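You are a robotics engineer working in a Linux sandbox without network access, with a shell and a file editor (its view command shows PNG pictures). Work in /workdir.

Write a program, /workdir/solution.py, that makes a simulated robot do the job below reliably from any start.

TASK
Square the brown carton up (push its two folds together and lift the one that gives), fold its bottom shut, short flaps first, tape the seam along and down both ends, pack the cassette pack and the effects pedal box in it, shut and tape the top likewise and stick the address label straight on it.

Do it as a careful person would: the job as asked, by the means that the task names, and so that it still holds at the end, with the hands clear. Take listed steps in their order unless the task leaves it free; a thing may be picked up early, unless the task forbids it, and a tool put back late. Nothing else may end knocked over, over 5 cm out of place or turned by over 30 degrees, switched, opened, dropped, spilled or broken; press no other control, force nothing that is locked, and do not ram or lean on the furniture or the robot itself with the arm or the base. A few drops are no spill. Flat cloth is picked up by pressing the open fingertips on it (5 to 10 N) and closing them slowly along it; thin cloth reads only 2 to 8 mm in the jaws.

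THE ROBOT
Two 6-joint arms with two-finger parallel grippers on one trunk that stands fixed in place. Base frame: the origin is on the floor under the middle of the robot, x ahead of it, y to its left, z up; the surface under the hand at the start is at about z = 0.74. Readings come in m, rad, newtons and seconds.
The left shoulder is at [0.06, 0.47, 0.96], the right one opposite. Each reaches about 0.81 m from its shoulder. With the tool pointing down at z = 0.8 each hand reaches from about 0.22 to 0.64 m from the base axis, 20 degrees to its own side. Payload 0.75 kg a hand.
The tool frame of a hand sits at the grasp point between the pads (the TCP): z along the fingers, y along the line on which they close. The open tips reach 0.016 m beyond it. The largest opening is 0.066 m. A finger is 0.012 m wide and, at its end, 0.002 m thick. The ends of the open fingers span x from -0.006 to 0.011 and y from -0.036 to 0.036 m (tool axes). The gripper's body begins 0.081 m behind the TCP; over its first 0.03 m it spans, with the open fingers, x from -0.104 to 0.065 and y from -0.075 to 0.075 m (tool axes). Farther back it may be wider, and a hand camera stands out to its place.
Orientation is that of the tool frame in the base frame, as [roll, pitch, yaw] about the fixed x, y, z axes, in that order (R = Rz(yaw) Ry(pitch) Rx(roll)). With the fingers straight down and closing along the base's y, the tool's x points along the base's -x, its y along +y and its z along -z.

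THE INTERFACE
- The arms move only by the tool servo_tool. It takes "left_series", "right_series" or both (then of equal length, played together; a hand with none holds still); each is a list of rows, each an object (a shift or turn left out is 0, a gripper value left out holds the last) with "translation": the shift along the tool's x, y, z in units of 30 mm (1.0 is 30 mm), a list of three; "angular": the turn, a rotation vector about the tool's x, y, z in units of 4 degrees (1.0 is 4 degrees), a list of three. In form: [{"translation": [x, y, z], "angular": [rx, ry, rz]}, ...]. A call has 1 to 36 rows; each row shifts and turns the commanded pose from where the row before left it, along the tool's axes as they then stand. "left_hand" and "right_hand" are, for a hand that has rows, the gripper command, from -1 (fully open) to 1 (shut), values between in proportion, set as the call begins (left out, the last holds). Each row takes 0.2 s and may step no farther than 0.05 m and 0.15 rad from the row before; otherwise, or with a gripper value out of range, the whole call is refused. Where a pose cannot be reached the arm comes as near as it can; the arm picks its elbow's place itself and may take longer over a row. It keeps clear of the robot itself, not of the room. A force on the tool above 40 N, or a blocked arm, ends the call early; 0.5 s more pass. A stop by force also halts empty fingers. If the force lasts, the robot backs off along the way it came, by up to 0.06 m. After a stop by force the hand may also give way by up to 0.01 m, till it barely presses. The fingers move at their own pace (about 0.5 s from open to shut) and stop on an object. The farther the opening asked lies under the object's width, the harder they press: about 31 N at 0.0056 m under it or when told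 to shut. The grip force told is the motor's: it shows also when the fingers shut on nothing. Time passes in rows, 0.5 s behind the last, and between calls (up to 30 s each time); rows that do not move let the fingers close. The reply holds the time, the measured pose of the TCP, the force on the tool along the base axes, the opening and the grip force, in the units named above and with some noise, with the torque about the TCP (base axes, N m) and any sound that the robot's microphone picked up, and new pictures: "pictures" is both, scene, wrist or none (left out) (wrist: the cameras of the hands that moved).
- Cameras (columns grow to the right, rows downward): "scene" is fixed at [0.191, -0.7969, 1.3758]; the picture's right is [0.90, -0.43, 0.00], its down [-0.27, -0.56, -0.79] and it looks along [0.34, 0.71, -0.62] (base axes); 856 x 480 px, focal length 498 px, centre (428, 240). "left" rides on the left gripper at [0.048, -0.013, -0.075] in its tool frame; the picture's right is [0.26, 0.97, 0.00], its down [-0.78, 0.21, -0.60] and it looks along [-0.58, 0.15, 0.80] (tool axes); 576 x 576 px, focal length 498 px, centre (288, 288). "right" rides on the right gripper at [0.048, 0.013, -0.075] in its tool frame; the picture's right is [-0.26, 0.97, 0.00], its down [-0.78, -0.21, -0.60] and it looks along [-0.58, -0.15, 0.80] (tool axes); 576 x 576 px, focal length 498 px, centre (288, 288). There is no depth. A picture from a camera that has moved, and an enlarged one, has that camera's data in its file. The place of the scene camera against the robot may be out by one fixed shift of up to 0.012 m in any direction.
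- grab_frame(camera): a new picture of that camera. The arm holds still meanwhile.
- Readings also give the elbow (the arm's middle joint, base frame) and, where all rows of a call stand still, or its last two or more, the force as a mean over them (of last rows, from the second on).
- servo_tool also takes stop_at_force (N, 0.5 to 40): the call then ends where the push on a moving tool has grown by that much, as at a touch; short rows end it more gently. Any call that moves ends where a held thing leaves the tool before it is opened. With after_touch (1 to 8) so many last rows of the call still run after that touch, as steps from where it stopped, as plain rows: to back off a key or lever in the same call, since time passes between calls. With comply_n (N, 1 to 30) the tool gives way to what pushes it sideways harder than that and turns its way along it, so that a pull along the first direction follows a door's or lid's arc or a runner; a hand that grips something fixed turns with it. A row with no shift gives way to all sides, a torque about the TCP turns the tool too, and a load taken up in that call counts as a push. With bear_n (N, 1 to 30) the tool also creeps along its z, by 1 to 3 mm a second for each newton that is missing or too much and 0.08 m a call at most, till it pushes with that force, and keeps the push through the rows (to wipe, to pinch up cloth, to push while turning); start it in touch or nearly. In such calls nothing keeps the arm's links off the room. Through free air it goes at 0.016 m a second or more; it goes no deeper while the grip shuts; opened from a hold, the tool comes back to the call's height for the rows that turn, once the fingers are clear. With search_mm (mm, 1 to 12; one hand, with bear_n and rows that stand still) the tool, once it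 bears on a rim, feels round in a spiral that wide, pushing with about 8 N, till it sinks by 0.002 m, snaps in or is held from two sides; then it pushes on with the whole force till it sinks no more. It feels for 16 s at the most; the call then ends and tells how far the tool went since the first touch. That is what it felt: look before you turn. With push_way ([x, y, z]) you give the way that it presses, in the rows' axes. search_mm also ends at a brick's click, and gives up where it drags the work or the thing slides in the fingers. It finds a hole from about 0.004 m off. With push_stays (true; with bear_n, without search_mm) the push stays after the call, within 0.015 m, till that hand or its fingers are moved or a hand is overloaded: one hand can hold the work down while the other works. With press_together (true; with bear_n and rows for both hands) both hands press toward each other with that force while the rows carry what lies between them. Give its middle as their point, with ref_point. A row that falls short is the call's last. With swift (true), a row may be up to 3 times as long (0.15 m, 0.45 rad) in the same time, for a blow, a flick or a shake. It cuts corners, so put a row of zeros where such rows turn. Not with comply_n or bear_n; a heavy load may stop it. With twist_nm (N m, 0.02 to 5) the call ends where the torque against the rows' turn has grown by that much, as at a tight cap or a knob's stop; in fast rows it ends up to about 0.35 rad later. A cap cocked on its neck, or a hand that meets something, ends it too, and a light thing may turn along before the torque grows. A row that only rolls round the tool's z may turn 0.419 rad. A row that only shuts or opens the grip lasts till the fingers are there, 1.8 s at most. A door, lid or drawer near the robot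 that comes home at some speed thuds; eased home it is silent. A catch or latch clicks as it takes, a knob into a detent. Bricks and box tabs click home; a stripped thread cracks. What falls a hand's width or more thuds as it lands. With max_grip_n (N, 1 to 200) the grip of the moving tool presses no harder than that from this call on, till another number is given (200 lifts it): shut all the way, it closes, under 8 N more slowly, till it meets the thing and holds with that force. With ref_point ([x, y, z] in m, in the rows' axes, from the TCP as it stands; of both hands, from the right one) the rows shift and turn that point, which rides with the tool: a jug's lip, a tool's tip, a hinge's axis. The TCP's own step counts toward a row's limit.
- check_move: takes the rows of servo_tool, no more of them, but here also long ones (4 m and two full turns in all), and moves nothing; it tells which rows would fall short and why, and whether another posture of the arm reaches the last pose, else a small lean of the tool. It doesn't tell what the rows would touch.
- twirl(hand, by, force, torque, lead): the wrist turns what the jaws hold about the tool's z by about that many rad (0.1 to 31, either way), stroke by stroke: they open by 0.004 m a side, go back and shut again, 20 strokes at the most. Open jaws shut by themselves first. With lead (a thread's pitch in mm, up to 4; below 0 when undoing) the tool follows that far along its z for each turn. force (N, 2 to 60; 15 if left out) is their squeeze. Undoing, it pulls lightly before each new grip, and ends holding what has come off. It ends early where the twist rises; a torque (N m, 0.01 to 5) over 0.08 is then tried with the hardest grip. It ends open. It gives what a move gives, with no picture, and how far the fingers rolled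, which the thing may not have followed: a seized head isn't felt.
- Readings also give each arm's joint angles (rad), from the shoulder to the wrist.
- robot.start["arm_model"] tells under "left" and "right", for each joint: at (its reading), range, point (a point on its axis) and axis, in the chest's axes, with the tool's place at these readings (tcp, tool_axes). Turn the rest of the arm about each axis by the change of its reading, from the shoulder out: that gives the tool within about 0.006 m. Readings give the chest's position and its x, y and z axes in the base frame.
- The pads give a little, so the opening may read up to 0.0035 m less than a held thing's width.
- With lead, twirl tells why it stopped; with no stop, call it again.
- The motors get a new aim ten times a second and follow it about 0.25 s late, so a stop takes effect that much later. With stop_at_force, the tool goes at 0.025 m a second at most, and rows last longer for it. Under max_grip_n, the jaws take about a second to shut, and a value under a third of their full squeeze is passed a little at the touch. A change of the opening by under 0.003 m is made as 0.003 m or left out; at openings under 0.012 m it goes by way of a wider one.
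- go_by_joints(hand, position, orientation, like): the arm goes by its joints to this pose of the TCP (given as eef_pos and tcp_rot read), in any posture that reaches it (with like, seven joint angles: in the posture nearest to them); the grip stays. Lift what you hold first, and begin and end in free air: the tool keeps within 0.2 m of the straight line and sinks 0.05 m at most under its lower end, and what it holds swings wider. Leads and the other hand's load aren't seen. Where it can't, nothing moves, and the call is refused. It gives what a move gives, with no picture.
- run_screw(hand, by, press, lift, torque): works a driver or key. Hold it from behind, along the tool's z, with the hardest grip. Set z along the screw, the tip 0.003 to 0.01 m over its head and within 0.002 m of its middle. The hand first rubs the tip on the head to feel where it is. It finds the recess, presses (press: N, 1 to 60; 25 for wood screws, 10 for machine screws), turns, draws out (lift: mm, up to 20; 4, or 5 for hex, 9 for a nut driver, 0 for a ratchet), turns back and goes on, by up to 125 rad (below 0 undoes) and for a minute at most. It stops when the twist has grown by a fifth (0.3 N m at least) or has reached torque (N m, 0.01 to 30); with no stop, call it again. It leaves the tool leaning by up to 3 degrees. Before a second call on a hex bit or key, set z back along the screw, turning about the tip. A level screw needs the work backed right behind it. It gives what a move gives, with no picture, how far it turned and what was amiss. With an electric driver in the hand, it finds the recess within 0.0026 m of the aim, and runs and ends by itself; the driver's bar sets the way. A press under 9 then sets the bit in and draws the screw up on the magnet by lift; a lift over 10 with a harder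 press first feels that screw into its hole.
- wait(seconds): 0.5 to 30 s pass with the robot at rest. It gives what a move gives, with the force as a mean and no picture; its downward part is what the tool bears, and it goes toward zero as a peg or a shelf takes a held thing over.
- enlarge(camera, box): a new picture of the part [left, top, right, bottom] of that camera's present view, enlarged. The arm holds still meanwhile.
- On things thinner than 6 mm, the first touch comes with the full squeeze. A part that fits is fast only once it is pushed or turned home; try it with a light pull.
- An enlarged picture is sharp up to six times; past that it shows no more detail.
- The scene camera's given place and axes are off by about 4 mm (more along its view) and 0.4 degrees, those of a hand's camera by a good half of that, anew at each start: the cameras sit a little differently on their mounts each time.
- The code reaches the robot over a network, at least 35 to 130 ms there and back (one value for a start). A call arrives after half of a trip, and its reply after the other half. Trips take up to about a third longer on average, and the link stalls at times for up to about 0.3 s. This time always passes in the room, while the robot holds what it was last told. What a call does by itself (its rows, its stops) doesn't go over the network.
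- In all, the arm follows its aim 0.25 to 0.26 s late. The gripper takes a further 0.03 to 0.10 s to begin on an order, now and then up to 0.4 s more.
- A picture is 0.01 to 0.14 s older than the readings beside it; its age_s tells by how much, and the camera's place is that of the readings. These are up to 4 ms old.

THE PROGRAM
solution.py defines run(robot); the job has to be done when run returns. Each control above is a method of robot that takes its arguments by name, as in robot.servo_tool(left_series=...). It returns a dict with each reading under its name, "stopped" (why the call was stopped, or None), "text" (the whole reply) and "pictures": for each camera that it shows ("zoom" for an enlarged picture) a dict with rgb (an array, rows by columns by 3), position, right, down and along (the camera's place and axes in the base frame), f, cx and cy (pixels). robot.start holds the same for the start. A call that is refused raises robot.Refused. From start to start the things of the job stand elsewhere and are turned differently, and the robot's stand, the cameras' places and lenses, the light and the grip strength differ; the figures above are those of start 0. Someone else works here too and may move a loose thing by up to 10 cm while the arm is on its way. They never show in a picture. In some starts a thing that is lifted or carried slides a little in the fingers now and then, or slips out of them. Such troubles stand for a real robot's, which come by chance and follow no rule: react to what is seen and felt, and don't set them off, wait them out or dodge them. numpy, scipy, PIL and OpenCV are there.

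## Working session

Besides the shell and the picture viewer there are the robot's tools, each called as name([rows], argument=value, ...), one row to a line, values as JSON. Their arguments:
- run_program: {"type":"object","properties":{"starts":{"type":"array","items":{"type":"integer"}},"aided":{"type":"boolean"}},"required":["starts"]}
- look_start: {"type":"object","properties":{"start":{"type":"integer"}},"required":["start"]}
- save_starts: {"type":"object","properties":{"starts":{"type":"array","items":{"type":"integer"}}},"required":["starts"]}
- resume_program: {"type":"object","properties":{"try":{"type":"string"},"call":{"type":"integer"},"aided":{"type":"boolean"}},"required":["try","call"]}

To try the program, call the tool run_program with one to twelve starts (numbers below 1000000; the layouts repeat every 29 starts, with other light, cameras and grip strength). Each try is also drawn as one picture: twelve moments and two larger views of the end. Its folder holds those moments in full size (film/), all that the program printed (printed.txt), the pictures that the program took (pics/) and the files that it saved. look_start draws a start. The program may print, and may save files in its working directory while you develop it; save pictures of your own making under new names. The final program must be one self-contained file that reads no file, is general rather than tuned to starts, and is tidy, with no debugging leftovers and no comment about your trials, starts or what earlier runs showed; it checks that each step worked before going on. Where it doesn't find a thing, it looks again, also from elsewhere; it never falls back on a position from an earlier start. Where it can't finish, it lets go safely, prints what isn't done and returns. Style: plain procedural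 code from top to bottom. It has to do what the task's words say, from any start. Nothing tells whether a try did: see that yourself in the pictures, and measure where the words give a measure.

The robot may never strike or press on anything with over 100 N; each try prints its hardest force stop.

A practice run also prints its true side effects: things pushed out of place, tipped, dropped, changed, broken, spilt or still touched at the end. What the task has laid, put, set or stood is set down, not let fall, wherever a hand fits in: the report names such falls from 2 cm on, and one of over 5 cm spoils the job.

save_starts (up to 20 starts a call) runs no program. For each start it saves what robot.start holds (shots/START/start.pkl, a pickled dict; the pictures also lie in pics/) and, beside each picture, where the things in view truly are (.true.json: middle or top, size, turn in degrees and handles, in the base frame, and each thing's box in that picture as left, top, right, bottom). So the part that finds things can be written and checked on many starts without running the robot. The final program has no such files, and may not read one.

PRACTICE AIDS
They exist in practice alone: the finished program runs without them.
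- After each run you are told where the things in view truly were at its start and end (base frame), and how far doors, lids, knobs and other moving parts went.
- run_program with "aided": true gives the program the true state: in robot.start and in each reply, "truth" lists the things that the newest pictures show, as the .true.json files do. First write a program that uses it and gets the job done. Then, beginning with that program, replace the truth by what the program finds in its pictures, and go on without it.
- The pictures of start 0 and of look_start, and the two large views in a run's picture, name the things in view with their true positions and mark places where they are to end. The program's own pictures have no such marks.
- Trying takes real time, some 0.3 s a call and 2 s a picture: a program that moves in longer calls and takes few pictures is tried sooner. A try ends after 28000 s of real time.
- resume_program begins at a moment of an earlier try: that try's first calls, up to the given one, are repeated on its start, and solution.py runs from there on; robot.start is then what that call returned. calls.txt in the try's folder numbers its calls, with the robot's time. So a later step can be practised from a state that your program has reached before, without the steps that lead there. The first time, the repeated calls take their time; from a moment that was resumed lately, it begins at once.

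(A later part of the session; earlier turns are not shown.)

```bash
cd /workdir; cat f/50_find.py
```

```text
# ---------------------------------------------------------------- the things on the table
# A thing that stands on the table has the pose (x, y, yaw).

CARTON, CASSETTE, PEDAL, LABEL, GUN = 'carton', 'cassette pack', 'effects pedal box', 'label', 'tape gun'
GOODS = {PEDAL: vec(0.105, 0.052, 0.048), CASSETTE: vec(0.112, 0.054, 0.070)}
LABEL_LENGTH, LABEL_WIDTH, FEEDER_TOP = 0.114, 0.076, 0.815
LONG, SHORT, FLAP = 0.21, 0.15, 0.075                  # the carton's walls and flaps
ROLL, ROLLER, ROLLER_RADIUS = vec(0.0365, 0.01, 0), vec(0.1415, -0.051, 0), 0.0115
HANDLE = vec(-0.153, -0.03, -0.014), vec(-0.023, -0.004, 0.014)
GUN_HEIGHT = 0.769
GOOD_FIT = 0.12


def axes_of(pose, z=TABLE):
    return at_height(pose, z), about_axis(2, np.radians(pose[2]))


def boxes_of(name, pose):
    """The boxes that the arms keep clear of. The label points to its free end."""
    if name in GOODS:
        corners = [(GOODS[name] * vec(-0.5, -0.5, 0), GOODS[name] * vec(0.5, 0.5, 1))]
    elif name == LABEL:
        corners = [((-0.087, -0.061, 0), (0.035, 0.061, 0.073))]
    elif name == GUN:
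        return gun_boxes(*axes_of(pose, GUN_HEIGHT))
    else:
        corners = [((-LONG / 2, -0.126, 0), (LONG / 2 + SHORT, 0.126, 0.009))]
    return [block(*axes_of(pose), low, high) for low, high in corners]


def gun_boxes(p, R):
    return [block(p, R, *corners) for corners in (HANDLE, ((-0.02, -0.05, -0.028), (0.085, 0.06, 0.028)),
                                                  ((0.085, -0.063, -0.028), (0.153, -0.005, 0.028)))]


def circle(middle, radius, count):
    return middle + radius * vec([heading(a) for a in np.arange(count) * 360 / count])


def gun_model():
    handle = faces_of(block(np.zeros(3), np.eye(3), HANDLE[0] + 0.002, HANDLE[1] - 0.002))
    faces, lines = [handle], [outline(handle), outline(circle(ROLL + UP * 0.025, 0.038, 16))]
    for middle, radius, half, count in ((ROLL, 0.053, 0.024, 24), (ROLLER, ROLLER_RADIUS, 0.026, 8)):
        rim = circle(middle - UP * half, radius, count)
        lines += [outline(rim), outline(rim + 2 * half * UP)]
        caps = rim[(np.arange(count // 2)[:, None] + [0, 1, count // 2, count // 2 + 1]) % count]
        faces += [[face(a, b - a, 2 * half * UP) for a, b in outline(rim)], caps, caps + 2 * half * UP]
    return np.vstack(faces), np.vstack(lines)


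def flat_model():
    """The upper layer of the flat carton: fold A is at -x, and fold C, which gives, at +x."""
    a, slot, c = -LONG / 2, SHORT - LONG / 2, LONG / 2 + SHORT
    lines = [[(a - 0.001, -0.047, 0.008), (a - 0.001, 0.047, 0.008)], [(c + 0.001, -0.05, 0.011), (c + 0.001, 0.05, 0.011)]]
    for side, (start, end, hinge, low, high) in product((1, -1), ((a + 0.003, slot - 0.003, 0.047, 0.008, 0.012),
                                                                  (slot + 0.002, c - 0.002, 0.0505, 0.015, 0.011))):
        flap = face(vec(start, side * hinge, low), vec(end - start, 0, high - low), vec(0, side * FLAP, 0))
        lines += list(outline(flap)[1:])
    return face(vec(a, -0.125, 0), vec(c - a, 0, 0), vec(0, 0.25, 0))[None] + UP * TABLE, vec(lines) + UP * TABLE


def model_of(name):
    """The faces and lines of a thing that stands at (0, 0, 0)."""
    if name == GUN:
        return [part + UP * GUN_HEIGHT for part in gun_model()]
    if name == CARTON:
        return flat_model()
    if name == LABEL:
        faces = face(vec(-LABEL_LENGTH / 2, -LABEL_WIDTH / 2, FEEDER_TOP), vec(LABEL_LENGTH, 0, 0),
                     vec(0, LABEL_WIDTH, 0))[None]
    else:
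        faces = faces_of(boxes_of(name, np.zeros(3))[0])
    return faces, outline(faces)


def shape_of(name):
    faces, lines = model_of(name)
    return lambda pose: (placed(faces, pose), placed(lines, pose))


def colour_maps(view):
    red, yellow, bright = np.moveaxis(tints(view.rgb) - S.table_tint[view.camera], -1, 0)
    pixel = view.f / max(norm(view.p - vec(0.5, -0.1, TABLE)), 0.35)
    dips = cv2.morphologyEx(bright.astype('f4'), cv2.MORPH_BLACKHAT, np.ones((2 * int(0.006 * pixel) + 1,) * 2))
    brown = cv2.GaussianBlur(ramp(np.abs(red), 0.25, 0.12) * ramp(np.abs(yellow), 0.3, 0.15), (0, 0), 0.008 * pixel)
    maps = {'orange': ramp(red, 0.2, 0.32) * ramp(red, 0.8, 0.62) * ramp(yellow, -0.25, -0.12),
            'red': ramp(red, 0.4, 0.6) * ramp(yellow, -0.02, -0.15),
            'teal': ramp(red, -0.42, -0.56),
            'white': ramp(bright, 0.15, 0.4) * ramp(yellow, -0.1, -0.2),
            'dark': ramp(bright, -0.15, -0.4) * ramp(yellow, -0.15, -0.28) * ramp(red, 0.1, -0.05),
            'brown': brown,
            'table': ramp(yellow, -0.17, -0.08),
            'slot': 3 * cv2.GaussianBlur(ramp(dips, 0.1, 0.45) * ramp(brown, 0.4, 0.6), (0, 0), 0.004 * pixel)}
    return {colour: values.astype('f4') for colour, values in maps.items()}


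def colour_marks(name):
    """Groups of points on and around a thing: (colour, points, weight of the group)."""
    if name in GOODS:
        colour, (a, b, c) = 'teal' if name == PEDAL else 'orange', GOODS[name]
        body = grid(np.linspace(-0.46, 0.46, 6) * a, vec(-0.42, 0, 0.42) * b, TABLE + vec(0.1, 0.5, 0.95) * c)
        return [(colour, body, 1.3), (colour, circle(UP * (TABLE + c / 2), 0.09, 12), -0.7)]
    if name == LABEL:
        around = np.vstack([grid(np.linspace(-0.07, 0.01, 5), (-0.048, 0.048), [FEEDER_TOP]),
                            grid([-0.068], np.linspace(-0.04, 0.04, 6), [FEEDER_TOP])])
        sheet = grid(np.linspace(-0.052, 0.052, 7), np.linspace(-0.034, 0.034, 5), [FEEDER_TOP])
        return [('white', sheet, 0.7), ('dark', around, 0.5), ('white', around, -0.5), ('dark', sheet, -0.3)]
    if name == GUN:
        handle = grid(np.linspace(-0.148, -0.028, 10), (-0.024, -0.01), [GUN_HEIGHT + 0.01])
        top = ROLL + UP * (GUN_HEIGHT + 0.025)
        return [('red', handle, 0.5), ('red', np.vstack([circle(top, 0.015, 4), circle(top, 0.032, 10)]), 0.5),
                ('red', circle(top, 0.047, 10), -0.4)]
    across, slot = np.r_[np.linspace(0.056, 0.12, 6), -np.linspace(0.056, 0.12, 6)], SHORT - LONG / 2
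    beside = np.vstack([grid((slot - 0.02, slot + 0.02), across[::2], [TABLE + 0.012]),
                        grid([slot], (-0.15, -0.025, 0, 0.025, 0.15), [TABLE + 0.012])])
    sheet = grid(np.linspace(-0.09, 0.24, 5), (-0.11, 0, 0.11), [TABLE + 0.012])
    return [('slot', grid([slot], across, [TABLE + 0.012]), 0.8), ('slot', beside, -1), ('brown', sheet, 0.3)]


def colours(view):
    if not hasattr(view, 'colours'):
        view.colours = colour_maps(view)
    return view.colours


def resembles(view, name, pose):
    """Whether what the picture shows of a thing at this pose has its colours. None if it shows too little."""
    marks = []
    for colour, points, weight in colour_marks(name):
        seen = visible(view, placed(points, pose), np.zeros((0, 4, 3)), name)
        if seen.mean() >= 0.3:
            marks.append((colours(view)[colour], points[seen], weight))
    if sum(weight for _, _, weight in marks if weight > 0) < 0.5:
        return None
    return match(view, marks, pose) / sum(weight for _, _, weight in marks if weight > 0) > 0.4


def spot(view, name, low=(0.2, -0.8, -180), high=(0.8, 0.42, 180)):
    """Searches a picture for a thing by its colours and then by its edges. None if it is not there."""
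    def allowed(poses):
        points = poses * vec(1, 1, 0) + UP * (TABLE + 0.03)
        gaps = [box_distance(points, box) for other in (GUN, 'leaflet') if other != name
                for box in S.things.get(other, [])]
        return (np.min(gaps, 0) > 0.02) & (poses[:, 0] > S.near_edge) & (poses[:, 1] < S.left_edge)

    marks = [(colours(view)[colour], points, weight) for colour, points, weight in colour_marks(name)]
    guesses = [scan(view, marks, low, high, allowed)[0]]
    if name in GOODS:
        guesses += [guesses[0] + vec(0, 0, by) for by in (-25, 25)]
    if name == CARTON:
        guesses.append(vec(*placed(vec([[2 * SHORT - LONG, 0, 0]]), guesses[0])[0, :2], wrap(guesses[0][2] + 180)))
    pose, _, quality = best_fit([view], shape_of(name), guesses, (0.008, 0.008, 6), name)
    return pose if quality > GOOD_FIT and resembles(view, name, pose) else None


def table_edges(view):
    """The x of the table's near edge and the y of its left edge."""
    def edge(places, points_at):
        shares = []
        for place in places:
            points = np.vstack([points_at(place + step) for step in (-0.02, -0.01, 0.01, 0.02)])
            pixels = project(view, points)
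            seen = (inside(view, pixels) & ~behind_arms(view, points)).reshape(4, -1).all(0)
            table = sample(colours(view)['table'], pixels).reshape(4, -1)[:, seen]
            shares.append(vec(-1, -1, 1, 1) @ table.sum(1) / (seen.sum() + 3) / 2)
        return places[np.argmax(np.abs(shares))] if np.abs(shares).max() > 0.25 else None

    near = edge(np.arange(0.14, 0.4, 0.004), lambda x: grid([x], np.arange(-0.6, 0.2, 0.02), [TABLE]))
    left = edge(np.arange(0.2, 0.5, 0.004), lambda y: grid(np.arange(0.36, 0.9, 0.015), [y], [TABLE]))
    return near or 0.3, left or 0.3


def note(name, pose):
    S.pose[name], S.things[name] = vec(pose), boxes_of(name, pose)


def is_free(h):
    return not len(S.carried[h]) and not S.force[h].any()


def view_from(h, target, way, far=0.3):
    """Takes the hand's camera to a place that lies this way from the target. None if it cannot get there."""
    options = [q for _ in range(300)
               for q in postures(h, *looking(h, target + unit(unit(way) + S.rng.normal(0, 0.2, 3)) * far, target,
                                             S.rng.uniform(0, 360))) if slack(h, q) > 0.15]
    for q in sorted(options, key=lambda q: norm(q - S.q[h]))[:80]:
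        if clearance(h, q, width=WIDE)[0] > S.gap + 0.01 and route(h, q) is not None:
            travel(h, q)
            grip(h, WIDE)
            return picture(h)
    return None


def table_views(first):
    """Pictures of the table, one after the other: from the scene camera, then from the free hands."""
    yield first
    free = [h for h in HANDS if is_free(h)]
    for h in free:
        park(h)
    yield picture(SCENE)
    for h, x, y in ((RIGHT, 0.48, -0.55), (LEFT, 0.5, 0.15), (RIGHT, 0.48, -0.2), (LEFT, 0.38, 0.05),
                    (LEFT, 0.6, 0.25), (RIGHT, 0.4, -0.68), (RIGHT, 0.6, -0.45)):
        view = view_from(h, vec(x, y, TABLE), UP, 0.42) if h in free else None
        if view:
            yield view
            park(h)


def locate(name, first=None):
    """Searches the whole table for a thing."""
    for view in table_views(first or picture(SCENE)):
        pose = spot(view, name)
        if pose is not None:
            return note(name, pose)
    raise Trouble(f'the {name} was not found')


def look_again(name, *hands):
    """Brings a thing's pose up to date from close by, and searches for the thing if it has gone."""
    before = S.pose[name]
    views = [picture(h) for h in hands] + [close_up(S.things[name][0][0], 0.25 if name in (CARTON, GUN) else 0.16)]
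    pose, _, quality = fit(views, shape_of(name), before, (0.006, 0.006, 4), name)
    verdicts = [resembles(view, name, pose) for view in views]
    if quality > GOOD_FIT and any(verdicts):
        return note(name, pose)
    for view in views:
        pose = spot(view, name, before - vec(0.13, 0.13, 180), before + vec(0.13, 0.13, 180))
        if pose is not None:
            return note(name, fit(views, shape_of(name), pose, (0.003, 0.003, 2), name)[0])
    for h in hands:
        back_off(h)
    locate(name)


def back_off(h, by=0.06):
    """Draws the hand back and up, as far as it can go."""
    p, R = aim(h)
    for way in (unit(UP - R[:, 2]), -R[:, 2], UP):
        if follow(h, S.goal[h], line((p, R), (p + way * by, R), 0.02, 6)) is not None:
            return move(h, (p + way * by, R), step=0.012)


def survey():
    view = picture(SCENE)
    S.near_edge, S.left_edge = table_edges(view)
    for name in (GUN, CARTON, LABEL, *GOODS):
        locate(name, view)
    del S.things['unseen']
    S.gap = 0.02


# ---------------------------------------------------------------- the opened carton
# Lying on its side, it has the pose (x, y, yaw, opening angle). Standing, it has the pose
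# (x, y, yaw, shear, and the angles of its four upper flaps), and its rim is at S.rim.
# It then has the axes d (from end B to end A) and f (from the near wall to the far one).

NEAR, END_A, FAR, END_B = 4, 5, 6, 7
HALF_LONG, HALF_SHORT, END = 0.1067, 0.0767, 0.1085     # to the hinges, and to the outside of an end
BOARD = 0.0035
BOTTOM_UP, UPRIGHT, FLOOR = 0.913, 0.8395, 0.748


def tube(corners, axis, angles, lower_flaps):
    faces = []
    for (a, b), hinge, angle in zip(outline(vec(corners)), (0.0505, 0.047) * 2, angles):
        along = unit(b - a)
        inward = np.cross(axis, along)
        inward = inward * np.sign(inward @ (np.mean(corners, 0) - a))
        a2, width = a + along * 0.004, b - a - along * 0.008
        faces += [face(a - axis * 0.0505, b - a, axis * (0.0505 + hinge)),
                  face(a2 + axis * hinge - (inward * cos(angle) - axis * sin(angle)) * 0.001 * sin(angle), width,
                       FLAP * (axis * cos(angle) + inward * sin(angle)))]
        if lower_flaps:
            faces.append(face(a2 - axis * hinge, width, -axis * FLAP))
    faces = vec(faces)
    per_wall = faces.reshape(4, -1, 4, 3)
    lines = [outline(per_wall[:, 0])[k::4] for k in ((1,) if lower_flaps else (0, 1))]
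    return faces, np.vstack(lines + [outline(per_wall[:, 1:])[k::4] for k in (1, 2, 3)] + [outline(per_wall[:, 1])[::4]])


def lying(pose):
    o, R = axes_of(pose, TABLE + 0.001)
    u, wall = R[:, 0] * (LONG / 2 + 0.002), (R[:, 0] * cos(pose[3]) + UP * sin(pose[3])) * (SHORT + 0.005)
    return tube([o - u, o + u, o + u + wall, o - u + wall], -R[:, 1], [0] * 4, True)


def standing(pose):
    c, d = at_height(pose, S.rim - 0.047), heading(pose[2]) * (HALF_LONG + 0.001)
    f = heading(pose[2] - 90 + pose[3]) * (HALF_SHORT + 0.001)
    return tube([c - d - f, c + d - f, c + d + f, c - d + f], UP, pose[4:], S.rim == BOTTOM_UP)


def note_carton(pose):
    S.pose[CARTON] = pose = vec(pose)
    o, R = axes_of(pose)
    points = ((lying if len(pose) == 4 else standing)(pose)[0].reshape(-1, 3) - o) @ R
    S.things[CARTON] = [block(o, R, points.min(0) - 0.001, points.max(0) + 0.003)]
    if len(pose) > 4:
        S.c, S.d, S.f = at_height(pose, S.rim), R[:, 0], -R[:, 1]


def on_carton(s, w, z):
    """A place along d, along f and above the rim."""
    return S.c + S.d * s + S.f * w + UP * z


def is_taped():
    return len(S.pose[CARTON]) > 4 and S.rim in S.taped


def look_at_carton(*hands, expect=None):
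    """Brings the opened carton's pose up to date. expect gives the angles that should have changed."""
    guess = S.pose[CARTON].copy()
    shape, spread = (lying, vec(0.006, 0.006, 3, 4)) if len(guess) == 4 else (standing, vec(0.006, 0.006, 3, 1, *[3] * 4))
    if is_taped():
        spread[4:] = 0.001
    for k, angle in (expect or {}).items():
        guess[k] = angle
    views = [picture(h) for h in hands] + [close_up(S.things[CARTON][0][0], 0.23)]
    near = [guess] + [guess + np.pad(by, (0, len(guess) - 3)) for by in grid((-0.015, 0.015), (-0.015, 0.015), [0])]
    pose, _, quality = best_fit(views, shape, near, spread, CARTON)
    if quality < GOOD_FIT:
        around = grid(*[np.linspace(-0.1, 0.1, 9)] * 2, (-12, 0, 12))
        pose, _, quality = best_fit(views, shape, guess + np.pad(around, ((0, 0), (0, len(guess) - 3))), spread, CARTON)
    for h in HANDS:
        view = view_from(h, S.things[CARTON][0][0], UP, 0.4) if quality < GOOD_FIT and is_free(h) else None
        if view:
            views.append(view)
            pose, _, quality = best_fit([view], shape, guess + np.pad(around, ((0, 0), (0, len(guess) - 3))), spread, CARTON)
    if quality < GOOD_FIT:
        raise Trouble('the carton was not found')
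    for k in expect or {}:
        tries = [np.r_[pose[:k], angle, pose[k + 1:]] for angle in np.arange(2, 125, 12)]
        pose = best_fit(views, shape, [pose] + tries, np.where(np.arange(len(pose)) == k, 4, spread / 4), CARTON)[0]
    note_carton(fit(views, shape, pose, spread / 2, CARTON)[0] if expect else pose)
    return S.pose[CARTON]
```

```bash
cd /workdir; cat f/55_poses.py f/58_places.py
```

```text
# ---------------------------------------------------------------- poses of the hands at the lying carton

def pinning(pose, inward, z):
    """The left fingertips at the near edge of the lowest flap."""
    o, (u, v, _) = axes_of(pose)[0], axes_of(pose)[1].T
    side = -unit(v + 0.35 * u)
    return poised(o + u * 0.025 + v * (inward - 0.1255) + UP * z, frame(lean(side, 46), np.cross(UP, side)))


def lifting(pose, angle, radius=0.135):
    """The right hand, open round fold C, with its lower fingertip on the wall that swings up."""
    o, (u, v, _) = axes_of(pose)[0], axes_of(pose)[1].T
    tip = o + u * LONG / 2 - v * 0.02 + radius * (u * cos(angle) + UP * sin(angle))
    return poised(tip + UP * 0.001, frame(lean(u, 50), -v), y=-0.034)


def lifting_arc(pose, start, end):
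    return [lifting(pose, angle) for angle in np.linspace(start, end, 2 + int(abs(end - start) / 8))]


def sliding(start, end):
    """Poses of the flat carton on its way to another one. It shifts first and turns later."""
    def middle(pose):
        return heading(pose[2])[:2] * SHORT / 2

    a, b = start[:2] + middle(start), end[:2] + middle(end)
    poses = [vec(*(a + (b - a) * t * (2 - t)), start[2] + wrap(end[2] - start[2]) * t) for t in np.linspace(0, 1, 8)]
    return [pose - np.r_[middle(pose), 0] for pose in poses]


def dragging(pose, z=0.0, force=0.0):
    """The right hand's open fingertips on the middle of the flat carton."""
    o, R = axes_of(pose, TABLE + 2 * BOARD + z)
    return (*poised(o + R[:, 0] * SHORT / 2, frame(-UP, R[:, 1])), -UP * force)


def raising(pose, site):
    """The right hand pinches the upper wall of the squared carton and stands it at the site, bottom up."""
    o, (u, v, _) = axes_of(pose)[0], axes_of(pose)[1].T
    half, level = (u * cos(pose[3]) + UP * sin(pose[3])) * HALF_SHORT, frame(v, u)
    middle = o + UP * BOARD / 2 + half
    poses = [(middle + half - v * back + UP * z, turn(-u, pitch) @ level)
             for back, z, pitch in ((0.16, 0.025, 12), (0.13, 0, 6), (0.09, 0, 0), (0.058, 0, 0))]
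    for t in np.r_[np.linspace(0, 1, 11), 1]:
        tilt = 90 * min(1.25 * t, 1)
        Q = turn(UP, wrap(site[2] - pose[2]) * t) @ turn(-u, tilt)
        over = middle + (at_height(site, 0) - middle) * t + heading(-120) * 0.075 * sin(180 * t)
        z = TABLE + 0.1255 * sin(tilt) + 0.0785 * cos(tilt) + 0.02 * (len(poses) < 15) + 0.025 * sin(180 * t)
        poses.append((at_height(over, z) + Q @ (half - v * 0.058), Q @ level))
    return poses


# ---------------------------------------------------------------- poses of the hands at the standing carton

TOP = 0.005                # the outside of the shut long flaps, above the rim
FLAP_SIDE = {NEAR: -1, FAR: 1}
CREASE = [(-0.055, 0.09, 35), (-0.02, 0.062, 35), (0.005, 0.062, 35), (0.02, 0.057, 35), (0.042, 0.04, 25),
          (0.048, 0, 22), (0.05, -0.03, 22)]
POKE = [(-0.05, 0.11), (-0.02, 0.062), (0.005, 0.062), (0.025, 0.057), (0.045, 0.038), (0.055, 0.01), (0.055, -0.01)]
UNPOKE = [(0.05, 0.005), (0.03, 0.02), (-0.005, 0.04), (-0.04, 0.06)]
SWING = 78


def bracing(z, flap_angle=0.0):
    """The right hand astride the near wall or, higher up, astride its flap."""
    return poised(on_carton(-0.045, np.clip(z, 0, FLAP) * sin(flap_angle) - HALF_SHORT, z), frame(-UP, S.d))


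def creasing(inward, z, slant, opening=WIDE):
    """The left hand astride end A, with its inner fingertip at this place."""
    return poised(on_carton(HALF_LONG - inward, -0.037, z), frame(lean(S.d, slant), S.f), y=opening / 2)


def pinching(flap, inward, out, angle=None):
    """The left hand on a long flap, from end A."""
    hinge = on_carton(HALF_LONG - inward, FLAP_SIDE[flap] * HALF_SHORT, BOARD)
    upright = poised(hinge + UP * out, frame(lean(S.d, 80), -UP))
    return turned(upright, hinge, -FLAP_SIDE[flap] * S.d, S.pose[CARTON][flap] if angle is None else angle)


def swinging(flap, start, end):
    return [pinching(flap, 0.03, 0.057, angle) for angle in np.linspace(start, end, 2 + int(abs(end - start) / 8))]


def poking(inward, z):
    """The right hand's shut fingertips over end B."""
    side = unit(-S.d - S.f * np.clip((0.045 - inward) * 7, 0, 0.6))
    return poised(on_carton(inward - HALF_LONG, -0.012, z), frame(lean(side, 50), -UP))


def holding(s, z):
    """The left hand with a fingertip on each long flap."""
    return poised(on_carton(s, 0, TOP + z), frame(lean(S.d, 46), -UP), x=0.008)


def steadying(out, z):
    """The left hand's shut fingertips on the far long flap, beside the tape's way."""
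    side = unit(S.d + S.f)
    return poised(on_carton(0.05, 0.042, TOP + 0.001 + z) + side * out, frame(lean(side, 58), -UP))


def gun_grip(pose, z=0.0):
    p, R = axes_of(pose, GUN_HEIGHT + z)
    return p + R @ vec(-0.043, -0.017, -0.004), frame(lean(-R[:, 0], 40), R[:, 0])


def with_gun(p, R, force=NO_FORCE):
    """The hand's pose that puts the gun at this place."""
    hand = R @ S.gun[1].T
    return p - hand @ S.gun[0], hand, force


def taping(s, z, rise, along=0.0, up=0.0):
    """The gun's roller at s and z over the seam, with the handle rising toward end A, and a force."""
    R = frame(-S.f, -S.d * cos(rise) - UP * sin(rise))
    return with_gun(on_carton(s, 0, TOP + z) - R @ ROLLER, R, S.d * along + UP * up)


def tape_way():
    at, r = END + ROLLER_RADIUS, ROLLER_RADIUS
    return [taping(*key) for key in ((-0.17, 0.05, 80), (-0.15, -0.02, 110), (-at, -0.055, 125), (-at, -0.01, 125),
                                     (-0.098, 0.02, 80), (0.01, r, 70), (0.098, r, 45), (at + 0.012, 0.012, 38),
                                     (at, -0.055, 25), (at, -0.055, 55), (0.15, -0.07, 55), (0.16, 0.06, 55))]


def clamping(h, middle, yaw, roll, gap=0.0, force=0.0):
    """The hands on the two ends: the right one is the pivot, and the left one rolls the carton."""
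    d = heading(yaw)
    if h == LEFT:
        across = turn(d, roll - 25) @ UP
        R = frame(-d * cos(6 * across[2]) - across * sin(6 * across[2]), across)
    else:
        side = unit(UP - np.cross(d, UP))
        R = frame(d * cos(33) - side * sin(33), np.cross(d, side) * -np.sign(np.cross(d, side)[2]))
    return (*poised(middle - SIDE[h] * d * (END + gap + 0.001), R, x=0.001), SIDE[h] * d * force)


def flip_keys(pose, site):
    """The middle (x, y, z), yaw, roll, gap and force of the clamp that turns the carton over."""
    here, there, yaw = pose[:2], site[:2], pose[2] + wrap(site[2] - pose[2])
    return [(*here, 0.848, pose[2], 0, 0.012, 0), (*here, 0.848, pose[2], 0, 0, 0), (*here, 0.848, pose[2], 0, 0, 10),
            (*here, 0.88, pose[2], 0, 0, 10), *[(*there, 0.91, yaw, roll, 0, 10) for roll in range(0, -181, -20)],
            (*there, 0.8105, yaw, -180, 0, 10), (*there, 0.8105, yaw, -180, 0, 0), (*there, 0.8105, yaw, -180, 0.02, 0)]


def flip_poses(h, keys):
    return [clamping(h, vec(key[:3]), *key[3:]) for key in keys]


LOAD_GRIP, LOAD_LIFT = {PEDAL: 0.046, CASSETTE: 0.06}, 0.225
LOAD_WAY = {PEDAL: [(-0.03, 0.19, 8, 15), (-0.04, 0.04, 8, 15), (-0.04, 0.012, 8, 27), (-0.04, 0.001, 8, 27)],
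            CASSETTE: [(0.025, 0.19, -5, 15), (0.028, 0.03, -5, 15), (0.028, 0.006, -5, 27), (-0.008, 0.006, 0, 27),
                       (-0.008, -0.001, 0, 27)]}


def loading_grip(name, pose, z=0.0):
    """The right hand on one of the goods. It leans toward the robot, and more so high up."""
    u = heading(pose[2]) * np.sign(heading(pose[2]) @ S.f)
    return at_height(pose, TABLE + LOAD_GRIP[name] + z) + u * 0.02, frame(lean(-u, 27 + 20 * (z > 0.1)), -UP)


def loading(name, s, z, tilt, slant):
    """One of the goods over the carton's floor, tilted about a lower edge so that the hand fits in."""
    edge = at_height(on_carton(s, 0.035, 0), FLOOR + z) + S.d * np.sign(tilt) * GOODS[name][1] / 2
    level = at_height(on_carton(s, 0.035, 0), FLOOR + z + LOAD_GRIP[name]), frame(lean(-S.f, slant), -UP)
    return turned(level, edge, -S.f, tilt)


def loading_way(name):
    return [loading(name, *key) for key in LOAD_WAY[name]]


def carrying(name, pose, slant, z=0.0):
    """A hand on the top of one of the goods, leaning along it. A far lean has the camera below."""
    u = heading(pose[2])
    p = at_height(pose, TABLE + GOODS[name][2] - 0.015 + z) + u * 0.02 * sin(slant)
    return p, frame(lean(u, slant), u * np.sign(slant - 30))


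LABEL_SIDE = -0.034
LAY = [(0.03, 0.11), (0.027, 0.07), (0.027, 0.055), (0.035, 0.035), (0.041, 0.02), (0.043, 0.01)]


def label_grip(point, along, pitch, skew):
    """The left hand on the label's free end, from where the label runs along this way."""
    R = frame(lean(-along, 90 - pitch), np.cross(UP, along))
    return poised(point, R @ turn(vec(0, 1, 0), skew))


def peeling(pose, skew):
    along = -heading(pose[2])
    end = at_height(pose, FEEDER_TOP) - along * (LABEL_LENGTH / 2 - 0.013)
    return [label_grip(end - along * back + UP * z, along, 15, skew)
            for back, z in ((0.05, 0.05), (0.03, 0), (0, 0), (0.01, 0.003), (0.03, 0.01), (0.06, 0.02), (0.11, 0.04))]


def laying(s, z, skew):
    return label_grip(on_carton(s, LABEL_SIDE, TOP + z), -S.d, 25, skew)


def dabbing(s, z):
    """The right hand's half open fingertips on the label."""
    return poised(on_carton(s, LABEL_SIDE, TOP + z), frame(lean(-S.d, 8), -S.d))


# ---------------------------------------------------------------- choosing places
# A move is (hand, opening, poses).

LOOSE = (CARTON, *GOODS)


def nominal_gun():
    (p, R), (p2, R2) = gun_grip(np.zeros(3)), axes_of(np.zeros(3), GUN_HEIGHT)
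    R = turn(R[:, 1], 5) @ R
    return R.T @ (p2 - p), R.T @ R2


def squaring_moves(pose):
    return [(LEFT, 0, [pinning(pose, -0.016, 0.035), pinning(pose, -0.016, 0), pinning(pose, 0.01, 0.003)]),
            (RIGHT, WIDE, [moved(lifting(pose, 0, 0.17), UP * 0.05), lifting(pose, 0, 0.17), *lifting_arc(pose, 0, 145)]),
            (RIGHT, WIDE, raising(vec(*pose[:3], 90), S.site))]


def working_moves(site):
    """What the hands do with the carton when it stands at the site."""
    moves = [(h, WIDE * (h == LEFT), flip_poses(h, flip_keys(site, site))) for h in HANDS]
    for rim in (BOTTOM_UP, UPRIGHT):
        S.c, S.d, S.f = at_height(site, rim), heading(site[2]), heading(site[2] - 90)
        moves += [(LEFT, 0.04, [pinching(flap, -0.05, 0.075, 0), *swinging(flap, 0, SWING)]) for flap in FLAP_SIDE]
        moves += [(RIGHT, 0.033, [bracing(0.09), bracing(-0.007)]), (LEFT, WIDE, [creasing(*key) for key in CREASE]),
                  (RIGHT, 0, [poking(*key) for key in POKE]), (LEFT, WIDE, [holding(0.1, 0.09), holding(0.06, 0)]),
                  (LEFT, 0, [steadying(0.05, 0.04), steadying(0, 0)]), (RIGHT, 0.03, tape_way())]
    moves += [(RIGHT, WIDE, loading_way(name)) for name in GOODS]
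    return moves + [(LEFT, 0.01, [laying(*key, 0) for key in LAY]), (RIGHT, 0.04, [dabbing(-0.05, 0.04), dabbing(0.05, 0)])]


def best_plan(h, opening, poses, skip):
    """The best postures for a move, and their worth: it is below 0 where the move leaves no margin."""
    def plan_worth(plan):
        return min(ease(h, plan) - 0.1, 10 * (clearance(h, plan, (*skip, 'arm', 'table'), opening).min() - 0.008),
                   5 * (0.598 - norm(links(h, plan)[3] - SHOULDER[h]).max()))
    return max(((plan, plan_worth(plan)) for plan in plans(h, poses)), key=lambda found: found[1], default=(None, -1))


def worth(moves, skip=LOOSE):
    return min(best_plan(*move_, skip)[1] for move_ in moves)


def swept(moves):
    """The balls near the table that the arms fill in these moves."""
    balls = []
    for h, opening, poses in moves:
        plan = best_plan(h, opening, poses, LOOSE)[0]
        if plan is not None:
            centres, radii = arm_balls(h, plan, opening)
            balls += list(np.column_stack([centres.reshape(-1, 3), np.tile(radii, len(plan))]))
    return vec([ball for ball in balls if ball[2] - ball[3] < TABLE + 0.1]).reshape(-1, 4)


def lying_balls(pose, angles):
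    """Points all over the lying carton, as it is opened to these angles."""
    faces = np.vstack([lying(vec(*pose[:3], angle))[0] for angle in angles])
    shares = grid(*[np.linspace(0, 1, 6)] * 2)
    points = faces[:, :1] + shares @ (faces[:, [1, 3]] - faces[:, :1])
    return np.pad(points.reshape(-1, 3), ((0, 0), (0, 1)))


def gap_to(balls, boxes):
    return min((box_distance(balls[:, :3], box) - balls[:, 3]).min() for box in boxes)


def fixed_boxes():
    return [box for name, boxes in S.things.items() if name not in LOOSE for box in boxes]


def edge_gap(points):
    """How far the points stay within the table's edges."""
    return min(points[:, 0].min() - S.near_edge, S.left_edge - points[:, 1].max())


def site_balls(site):
    return balls_in(block(*axes_of(site), (-END, -0.1, 0), (END, 0.1, 0.1)), 0.02)


def choose_site():
    """The place at which both hands work best on the standing carton."""
    def site_worth(site):
        corners = placed(grid((-END, END), (-HALF_SHORT, HALF_SHORT), [0]), site)
        return min(worth(working_moves(site)), 10 * (edge_gap(corners) + 0.015),
                   10 * (gap_to(site_balls(site), fixed_boxes()) - 0.01))

    S.gun = nominal_gun()
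    S.site = max(grid((0.42, 0.44, 0.45, 0.46, 0.475), (-0.12, -0.135, -0.15), (124, 130)), key=site_worth)


def squaring_room(pose):
    """The room for the left fingertips on the table, and for the walls as they are folded over."""
    return min(edge_gap(placed(vec([[0.025, -0.142, 0]]), pose)) - 0.003,
               gap_to(lying_balls(pose, (0, 100, 120, 138)), fixed_boxes()))


def best_pose(value, low, high, count):
    """Searches a range for the pose of the highest value. value(pose, best) may cut a hopeless case short."""
    best = (-np.inf, None)
    for k in range(count):
        near = 2 * k > count and best[1] is not None
        pose = best[1] + S.rng.normal(0, 1.5 - k / count, 3) * vec(0.01, 0.01, 4) if near else S.rng.uniform(low, high)
        best = max(best, (value(pose, best[0]), pose), key=lambda found: found[0])
    return best


def squaring_place():
    """The pose at which to open the flat carton: its present one if that will do."""
    def margin(pose):
        return min(squaring_room(pose), worth(squaring_moves(pose)) / 10 + 0.004, 0.02)

    def value(pose, best):
        cost = norm(pose[:2] - start[:2]) / 50 + abs(wrap(pose[2] - start[2])) / 25000
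        if min(squaring_room(pose), 0.02) - cost < best or not postures(LEFT, *pinning(pose, 0.01, 0)):
            return -np.inf
        way = np.vstack([lying_balls(step, [0]) for step in sliding(start, pose)[2:]])
        return min(margin(pose), gap_to(way, fixed_boxes()) + 0.005) - cost

    start = S.pose[CARTON]
    if margin(start) > 0.009:
        return start
    found, pose = best_pose(value, (0.41, -0.22, -128), (0.52, -0.05, -90), 500)
    return pose if found > margin(start) + 0.002 else start


def carrying_way(name, end, hands=HANDS):
    """The best way to move one of the goods: (worth, hand, slant, turn at the start, turn at the end)."""
    best, start = (-1,), S.pose[name]
    for slant in (0, 14, 28, 42, 55):
        for h, a, b in product(hands, (0, 180), (0, 180)):
            keys = ((start, a, 0), (start, a, 0.07), (end, b, 0.07), (end, b, 0))
            poses = [carrying(name, pose + vec(0, 0, by), slant, z) for pose, by, z in keys]
            if all(postures(h, *pose) for pose in poses):
                twist = abs(wrap(end[2] + b - start[2] - a))
                best = max(best, (min(worth([(h, WIDE, poses)], [name]), 0.12) - twist / 5000, h, slant, a, b))
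        if best[0] > 0.06:
            break
    return best


def room_at(name, pose, zone):
    """How far one of the goods would stay from the zone (balls), the other things and the table's edges."""
    box = boxes_of(name, pose)[0]
    corners = faces_of(box).reshape(-1, 3)
    others = [other for key, boxes in S.things.items() if key != name for other in boxes]
    return min(gap_to(zone, [box]), gap_to(balls_in(box, 0.012), others) - 0.01, edge_gap(corners) + 0.01)


def loading_worth(name, pose):
    poses = [loading_grip(name, pose), loading_grip(name, pose, LOAD_LIFT)]
    value = worth([(RIGHT, WIDE, poses)], [name])
    return min(value, worth([(RIGHT, WIDE, poses + loading_way(name))])) if value > -1 else value


def new_place(name, zone, for_loading=False):
    """A place outside the zone to which one of the goods can be moved, and the margin that it leaves."""
    def value(pose, best):
        cost = 0.02 * norm(pose[:2] - S.pose[name][:2])
        margin = 0.02 if for_loading else 0.03
        for limit in (lambda: room_at(name, pose, zone),
                      lambda: loading_worth(name, pose) / 10 + 0.008 if for_loading else 1,
                      lambda: carrying_way(name, pose, hands)[0] / 10 + 0.02):
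            if margin - cost > best:
                margin = min(margin, limit())
        return margin - cost

    hands = [h for h in HANDS if carrying_way(name, S.pose[name], [h])[0] > -0.1]
    if not hands:
        raise Trouble(f'the {name} is out of reach')
    low, high = -0.05 if hands == [LEFT] else -0.75, 0.16 if for_loading else S.left_edge
    return best_pose(value, (S.near_edge, low, -90), (0.62, high, 90), 1200)


def label_skew():
    """The angle at which the left hand best takes the label and lays it on."""
    def skew_worth(skew):
        return min(worth([(LEFT, 0.03, peeling(S.pose[LABEL], skew))], [LABEL]),
                   worth([(LEFT, 0, [laying(*key, skew) for key in LAY])]), 0.12) - abs(skew) / 1000
    return max(range(-45, 46, 15), key=skew_worth)
```

```bash
cd /workdir; cat f/60_carry.py f/62_square.py f/64_fold.py
```

```text
# ---------------------------------------------------------------- picking up and setting down

WEIGHT = {PEDAL: 2.5, CASSETTE: 2.0, GUN: 2.5}


def has_moved(before, now):
    return norm((now - before)[:3] * vec(1, 1, 0.002)) > 0.02


def reach_for(h, name, poses_at, opening):
    """Takes the hand to the first of its poses at a thing, and gives them anew after a look from there."""
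    before = S.pose[name]
    approach(h, *poses_at(before), grip_to=opening)
    if name == CARTON and len(before) > 3:
        look_at_carton(h)
    else:
        look_again(name, h)
    if has_moved(before, S.pose[name]):
        raise Trouble(f'the {name} is not where it was')
    return poses_at(S.pose[name])


def close_on(h, what, width, tolerance):
    """Shuts the jaws, and opens them again if they have not met a thing of this width."""
    opening = S.width[h]
    grip(h, 0)
    if abs(S.width[h] - width) > tolerance:
        grip(h, opening)
        raise Trouble(f'the {h} hand missed the {what}')
    S.gripped[h] = S.width[h]


def pick(h, name, pose_at, opening, width, onward=()):
    """Grips a thing. pose_at(pose, z) gives the hand's pose at z over its grip."""
    _, down, *_ = reach_for(h, name, lambda pose: [pose_at(pose, 0.065), pose_at(pose, 0), *onward], opening)
    move(h, moved(down, UP * 0.04))
    settle(h)
    move(h, down, step=0.01)
    close_on(h, name, width, 0.005)
    balls = in_tool(h, np.vstack([balls_in(box, 0.014) for box in S.things.pop(name)]))
    take_up(h, balls, WEIGHT[name], balls[:, :3].mean(0))
    S.held[h] = name, down, opening


def haul(h, end):
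    """Carries a thing over to a pose, as low as is safe."""
    for z in (0.03, 0.06, 0.1, 0.15, 0.2):
        poses = [(at_height(aim(h)[0], end[0][2] + z), aim(h)[1]), moved(end, UP * z)]
        plan = follow(h, S.goal[h], path(h, *poses))
        if plan is not None and clearance(h, plan[len(path(h, poses[0])) - 1:]).min() > 0.012:
            return move(h, *poses)
    shift(h, UP * max(end[0][2] + 0.1 - aim(h)[0][2], 0))
    approach(h, moved(end, UP * 0.1), end)


def set_down(h, end, pose):
    """Sets the held thing down at its new pose, for which the hand has to be at the end pose."""
    haul(h, end)
    move(h, moved(end, UP * 0.015))
    settle(h)
    move(h, moved(end, -UP * 0.002), step=0.005)
    name, _, opening = S.held.pop(h)
    take_up(h)
    note(name, pose)
    move(h, end, end, grip=opening)
    shift(h, UP * 0.07, step=0.015)
    look_again(name, h)


def carry(name, place):
    """Moves one of the goods to a place."""
    value, *way = carrying_way(name, place)
    if value < -0.1:
        raise Trouble(f'the {name} cannot be moved')
    h, slant, a, b = way
    end = carrying(name, place + vec(0, 0, b), slant)
    park(OTHER[h])
    pick(h, name, lambda pose, z: carrying(name, pose + vec(0, 0, a), slant, z), WIDE, GOODS[name][1] - 0.0015,
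         [carrying(name, S.pose[name] + vec(0, 0, a), slant, 0.07), moved(end, UP * 0.07), end])
    set_down(h, end, place)
    park(h)


def make_room(zone):
    """Moves the goods that stand in the zone out of it."""
    for _ in range(4):
        gaps = {name: gap_to(zone, S.things[name]) for name in GOODS if name in S.things}
        options = [(*new_place(name, zone), name) for name, gap in gaps.items() if gap < 0.008]
        options = [option for option in options if option[0] > gaps[option[2]] + 0.003]
        if not options:
            return
        _, place, name = max(options, key=lambda option: option[0])
        carry(name, place)


def let_go():
    """Ends all pushing, puts back what is still held, and takes both hands away."""
    for h in HANDS:
        S.gripped[h] = 0
        play({h: [where(h)] * 2})
    for h in HANDS:
        if h in S.held and S.width[h] > 0.012:
            set_down(h, put_back_pose(h), S.pose[S.held[h][0]])
        elif h in S.held:
            name = S.held.pop(h)[0]
            note(name, vec(*where(h)[0][:2], S.pose[name][2]))
        take_up(h)
        if clearance(h, S.q[h], ['arm'])[0] < S.gap:
            move(h, aim(h), aim(h), grip=max(S.width[h], 0.02))
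            draw_out(h)
    for h in HANDS:
        park(h)


def put_back_pose(h):
    name, pose, _ = S.held[h]
    return with_gun(*axes_of(S.pose[GUN], GUN_HEIGHT))[:2] if name == GUN else pose


def draw_out(h):
    """Draws the fingers back along their length, or else upward, till they are clear of everything."""
    for _ in range(6):
        p, R = aim(h)
        ways = [way for way in (-R[:, 2], unit(UP - R[:, 2]), UP) if way[2] > -0.05
                and follow(h, S.goal[h], line((p, R), (p + way * 0.035, R), 0.012, 6)) is not None]
        if not ways or clearance(h, S.q[h], ['arm'])[0] > S.gap:
            return
        move(h, (p + ways[0] * 0.035, R), step=0.012)


def check_table():
    """Looks whether everything on the table is still where it was."""
    for h in HANDS:
        park(h)
    view = picture(SCENE)
    for name in [name for name in (GUN, LABEL, *GOODS) if name in S.things]:
        if resembles(view, name, S.pose[name]) is False:
            look_again(name)
    if len(S.pose[CARTON]) == 3:
        look_again(CARTON)
    else:
        look_at_carton()


def attempt(step, *details, tries=4):
    """Does a step, and begins it afresh when it has gone wrong."""
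    for tried in range(1, tries + 1):
        try:
            if tried > 1:
                let_go()
                check_table()
            return step(*details)
        except Trouble as trouble:
            if tried == tries:
                raise
            print(f'Trying again, since {trouble}.')


# ---------------------------------------------------------------- squaring the carton up

def lay_out():
    """Clears the table's middle, and slides the flat carton to where both hands can open it."""
    for _ in range(3):
        start, place = S.pose[CARTON], squaring_place()
        make_room(np.vstack([swept(squaring_moves(place) + working_moves(S.site)), site_balls(S.site),
                             lying_balls(place, (100, 120, 140)), *(lying_balls(pose, [0]) for pose in sliding(start, place))]))
        if place is start:
            return
        hover, *way = reach_for(RIGHT, CARTON, lambda pose: [dragging(pose, 0.05)[:2], *(
            dragging(step, 0, 8) for step in sliding(pose, place))], WIDE)
        move(RIGHT, dragging(S.pose[CARTON], 0.012), way[0], step=0.006)
        move(RIGHT, *way[1:], step=0.008, spin=3)
        move(RIGHT, dragging(place), dragging(place, 0.07), step=0.015)
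        note(CARTON, place)
        look_again(CARTON, RIGHT)
        if norm((S.pose[CARTON] - place) * vec(1, 1, 0.002)) < 0.008:
            return


def pin_lower_flap():
    """The left fingertips go in between the carton's layers and hold the lower one down."""
    _, table, _ = reach_for(LEFT, CARTON, lambda pose: squaring_moves(pose)[0][2], 0)
    pose = S.pose[CARTON]
    move(LEFT, moved(table, UP * 0.01), step=0.01)
    off = feel(LEFT, table, -UP * 4)
    move(LEFT, moved(pinning(pose, -0.014, 0.009), off), moved(pinning(pose, -0.01, 0.0062), off), step=0.003)
    settle(LEFT, 0.001)
    move(LEFT, moved(pinning(pose, 0.003, 0.0062), off), moved(pinning(pose, 0.009, 0.003), off), step=0.003)
    press(LEFT, -UP * 7)


def opening_angle(expected):
    """How far the lying carton is open, or None if it does not look open."""
    view, spread = close_up(at_height(S.pose[CARTON], TABLE + 0.07), 0.25), vec(0.004, 0.004, 2, 4)
    guesses = [vec(*S.pose[CARTON][:3], expected + by) for by in (-20, -10, 0, 10, 20) if expected + by > 15]
    pose, _, quality = best_fit([view], lying, guesses, spread, CARTON)
    if quality < GOOD_FIT or pose[3] < 15:
        return None
    note_carton(pose)
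    return pose[3]


def lift_fold():
    """The right hand gets under fold C, and pushes it toward fold A and up."""
    pose = S.pose[CARTON]
    start = max(pose[3] - 15, 0) if len(pose) > 3 else 0
    hover, beside = moved(lifting(pose, start, 0.17), UP * 0.05), lifting(pose, start, 0.17)
    if start:
        hover = moved(beside, heading(pose[2]) * 0.05)
    approach(RIGHT, hover, beside, *lifting_arc(pose, start, 145), grip_to=WIDE)
    if start:
        return move(RIGHT, beside, lifting(pose, start), step=0.012)
    look_again(CARTON, RIGHT)
    pose, S.contact[RIGHT] = S.pose[CARTON], vec(0, -0.034, TIP)
    move(RIGHT, moved(lifting(pose, 0, 0.165), UP * 0.01), step=0.01)
    off = feel(RIGHT, lifting(pose, 0, 0.165), -UP * 4)
    move(RIGHT, (*moved(lifting(pose, 0, 0.162), off), -UP), (*moved(lifting(pose, 0, 0.136), off), -UP), step=0.004)
    move(RIGHT, *lifting_arc(pose, 0, 55), step=0.006)
    take_up(RIGHT)
    if opening_angle(50) is None:
        move(RIGHT, *lifting_arc(pose, 55, 0), beside, hover, step=0.01)
        raise Trouble('the carton did not open')


def square_up():
    """Opens the carton, and folds it over so far that it springs back to a right angle."""
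    if len(S.pose[CARTON]) == 3:
        lay_out()
        park(RIGHT)
    elif S.pose[CARTON][3] > 88:
        return
    pin_lower_flap()
    lift_fold()
    angle = S.pose[CARTON][3]
    for _ in range(8):
        pose = S.pose[CARTON]
        move(RIGHT, *lifting_arc(pose, angle - 5, S.over_fold), step=0.012)
        pause(10)
        back = S.over_fold - 72
        move(RIGHT, *lifting_arc(pose, S.over_fold, back), step=0.012)
        angle = opening_angle(S.over_fold - 48)
        if angle is None:
            raise Trouble('the carton got away from the hands')
        if angle > 88.5:
            break
        S.over_fold = min(S.over_fold + max(0.65 * (90 - angle), 1.2), 150)
    shift(RIGHT, heading(pose[2]) * 0.07 + UP * 0.02)
    move(LEFT, pinning(pose, 0.008, 0.008), pinning(pose, -0.025, 0.035), step=0.008)
    draw_out(LEFT)
    park(LEFT)
    if abs(look_at_carton()[3] - 90) > 6:
        raise Trouble('the carton does not stay square')


def stand_up():
    """Stands the squared carton on its top flaps."""
    if len(S.pose[CARTON]) > 4:
        return
    poses = reach_for(RIGHT, CARTON, lambda pose: raising(pose, S.site), WIDE * 0.7)
    move(RIGHT, *poses[1:3], step=0.015)
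    settle(RIGHT)
    move(RIGHT, poses[3], step=0.008)
    close_on(RIGHT, 'carton', 0.003, 0.0025)
    shear = 90 - S.pose[CARTON][3]
    move(RIGHT, *poses[4:-1], step=0.015, spin=4)
    settle(RIGHT)
    move(RIGHT, poses[-1], step=0.005)
    S.rim = BOTTOM_UP
    note_carton(vec(*S.site, shear, 0, 0, 0, 0))
    grip(RIGHT, 0.033)
    shift(RIGHT, UP * 0.115, step=0.015)
    look_at_carton(RIGHT)


# ---------------------------------------------------------------- folding the flaps

def pinch_near_wall():
    _, _, down = reach_for(RIGHT, CARTON, lambda pose: [bracing(z, pose[NEAR]) for z in (0.11, 0.07, -0.007)], 0.04)
    move(RIGHT, bracing(0.09, S.pose[CARTON][NEAR]))
    settle(RIGHT)
    move(RIGHT, bracing(0.07, S.pose[CARTON][NEAR]), down, step=0.015)
    close_on(RIGHT, 'carton', 0.003, 0.0025)


def recentre():
    """Slides the open carton back to its site."""
    pose = S.pose[CARTON].copy()
    by = vec(*(S.site - pose[:3])[:2], wrap(S.site[2] - pose[2]))
    if norm(by * vec(1, 1, 0.002)) < 0.012:
        return
    pinch_near_wall()
    lifted = moved(aim(RIGHT), UP * 0.006)
    pose[:3] += by
    note_carton(pose)
    move(RIGHT, lifted, bracing(-0.001), bracing(-0.007), step=0.005, spin=2)
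    grip(RIGHT, 0.04)
    move(RIGHT, bracing(0.11), step=0.015)
    look_at_carton(RIGHT)


def brace():
    """The right hand holds the carton down by its near wall."""
    pinch_near_wall()
    p, R = aim(RIGHT)
    move(RIGHT, (p + S.f * 0.003, turn(S.d, 4.5) @ R, -UP * 10), spin=1.5)


def unbrace():
    move(RIGHT, bracing(-0.007), spin=1.5)
    grip(RIGHT, 0.033)
    move(RIGHT, bracing(0.11))


def fold_end_a():
    """Creases the short flap at end A against its wall, so that it stays down."""
    if S.pose[CARTON][END_A] > 70:
        return
    recentre()
    brace()
    approach(LEFT, *(creasing(*key) for key in CREASE), grip_to=WIDE)
    move(LEFT, creasing(*CREASE[1]))
    settle(LEFT)
    move(LEFT, *(creasing(*key) for key in between(CREASE[1:], 4)))
    for opening in (0.052, 0.04, 0.028, 0.016):
        grip(LEFT, opening)
        move(LEFT, creasing(0.93 * opening - 0.002, -0.032, 22, opening))
    pause(12)
    out = [(0.016, -0.032, 22), (0.045, -0.03, 22), (0.04, 0.03, 25), (0, 0.06, 35), (-0.05, 0.09, 40)]
    move(LEFT, *(creasing(*key, 0.055) for key in between(out, 3)), grip=0.055)
    if look_at_carton(LEFT, expect={END_A: 95})[END_A] < 70:
        raise Trouble('a short flap does not stay down')


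def take_flap(flap):
    """The left hand pinches a long flap."""
    def poses_at(pose):
        return [pinching(flap, -0.05, 0.075), pinching(flap, -0.012, 0.064), *swinging(flap, pose[flap], SWING)]

    _, before, on, *_ = reach_for(LEFT, CARTON, poses_at, 0.04)
    move(LEFT, before)
    settle(LEFT)
    move(LEFT, on, step=0.01)
    close_on(LEFT, 'flap', 0.003, 0.0025)


def swing(flap, start, end):
    move(LEFT, *((*pose, -UP * 6) for pose in swinging(flap, start, end)), spin=4)


def leave_flap(flap):
    pause(8)
    swing(flap, SWING, 48)
    press(LEFT, NO_FORCE)
    move(LEFT, aim(LEFT), aim(LEFT), grip=0.018)
    shift(LEFT, -aim(LEFT)[1][:, 2] * 0.075, step=0.012)
    if look_at_carton(LEFT, expect={flap: 45, END_B: 50})[flap] < 34:
        raise Trouble('a long flap springs back too far')


def fold_end_b():
    """The right hand holds the short flap at end B down while the left one folds the far flap over it."""
    if min(S.pose[CARTON][[FAR, END_B]]) > 34:
        return
    take_flap(FAR)
    swing(FAR, S.pose[CARTON][FAR], 0)
    if S.force[RIGHT].any():
        unbrace()
    approach(RIGHT, *(poking(*key) for key in POKE), grip_to=0)
    move(RIGHT, poking(*POKE[1]))
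    settle(RIGHT)
    move(RIGHT, *(poking(*key) for key in between(POKE[1:], 4)))
    swing(FAR, 0, 45)
    move(RIGHT, *(poking(*key) for key in between(POKE[-1:] + UNPOKE, 3)))
    shift(RIGHT, -S.d * 0.04 - S.f * 0.05 + UP * 0.04)
    swing(FAR, 45, SWING)
    park(RIGHT)
    leave_flap(FAR)
    if S.pose[CARTON][END_B] < 34:
        raise Trouble('a short flap came up again')


def fold_near_flap():
    take_flap(NEAR)
    swing(NEAR, S.pose[CARTON][NEAR], SWING)
    leave_flap(NEAR)


def hold_shut():
    """The left hand presses both long flaps down."""
    reach_for(LEFT, CARTON, lambda pose: [holding(0.11, 0.1), holding(0.06, 0.065), holding(0.06, 0)], WIDE)
    move(LEFT, holding(0.06, 0.065))
    settle(LEFT)
    move(LEFT, holding(0.06, 0.015), step=0.008)
    move(LEFT, (*holding(0.06, 0), -UP * 15), step=0.004, grip=0.05)
    if lag(LEFT)[2] < -0.012 or min(look_at_carton(expect={NEAR: 88, FAR: 88})[[NEAR, FAR]]) < 72:
        raise Trouble('the long flaps do not lie flat')
    S.pose[CARTON][4:] = 90
    note_carton(S.pose[CARTON])


def fold_flaps():
    attempt(fold_end_a)
    attempt(fold_end_b)
    attempt(fold_near_flap)
```

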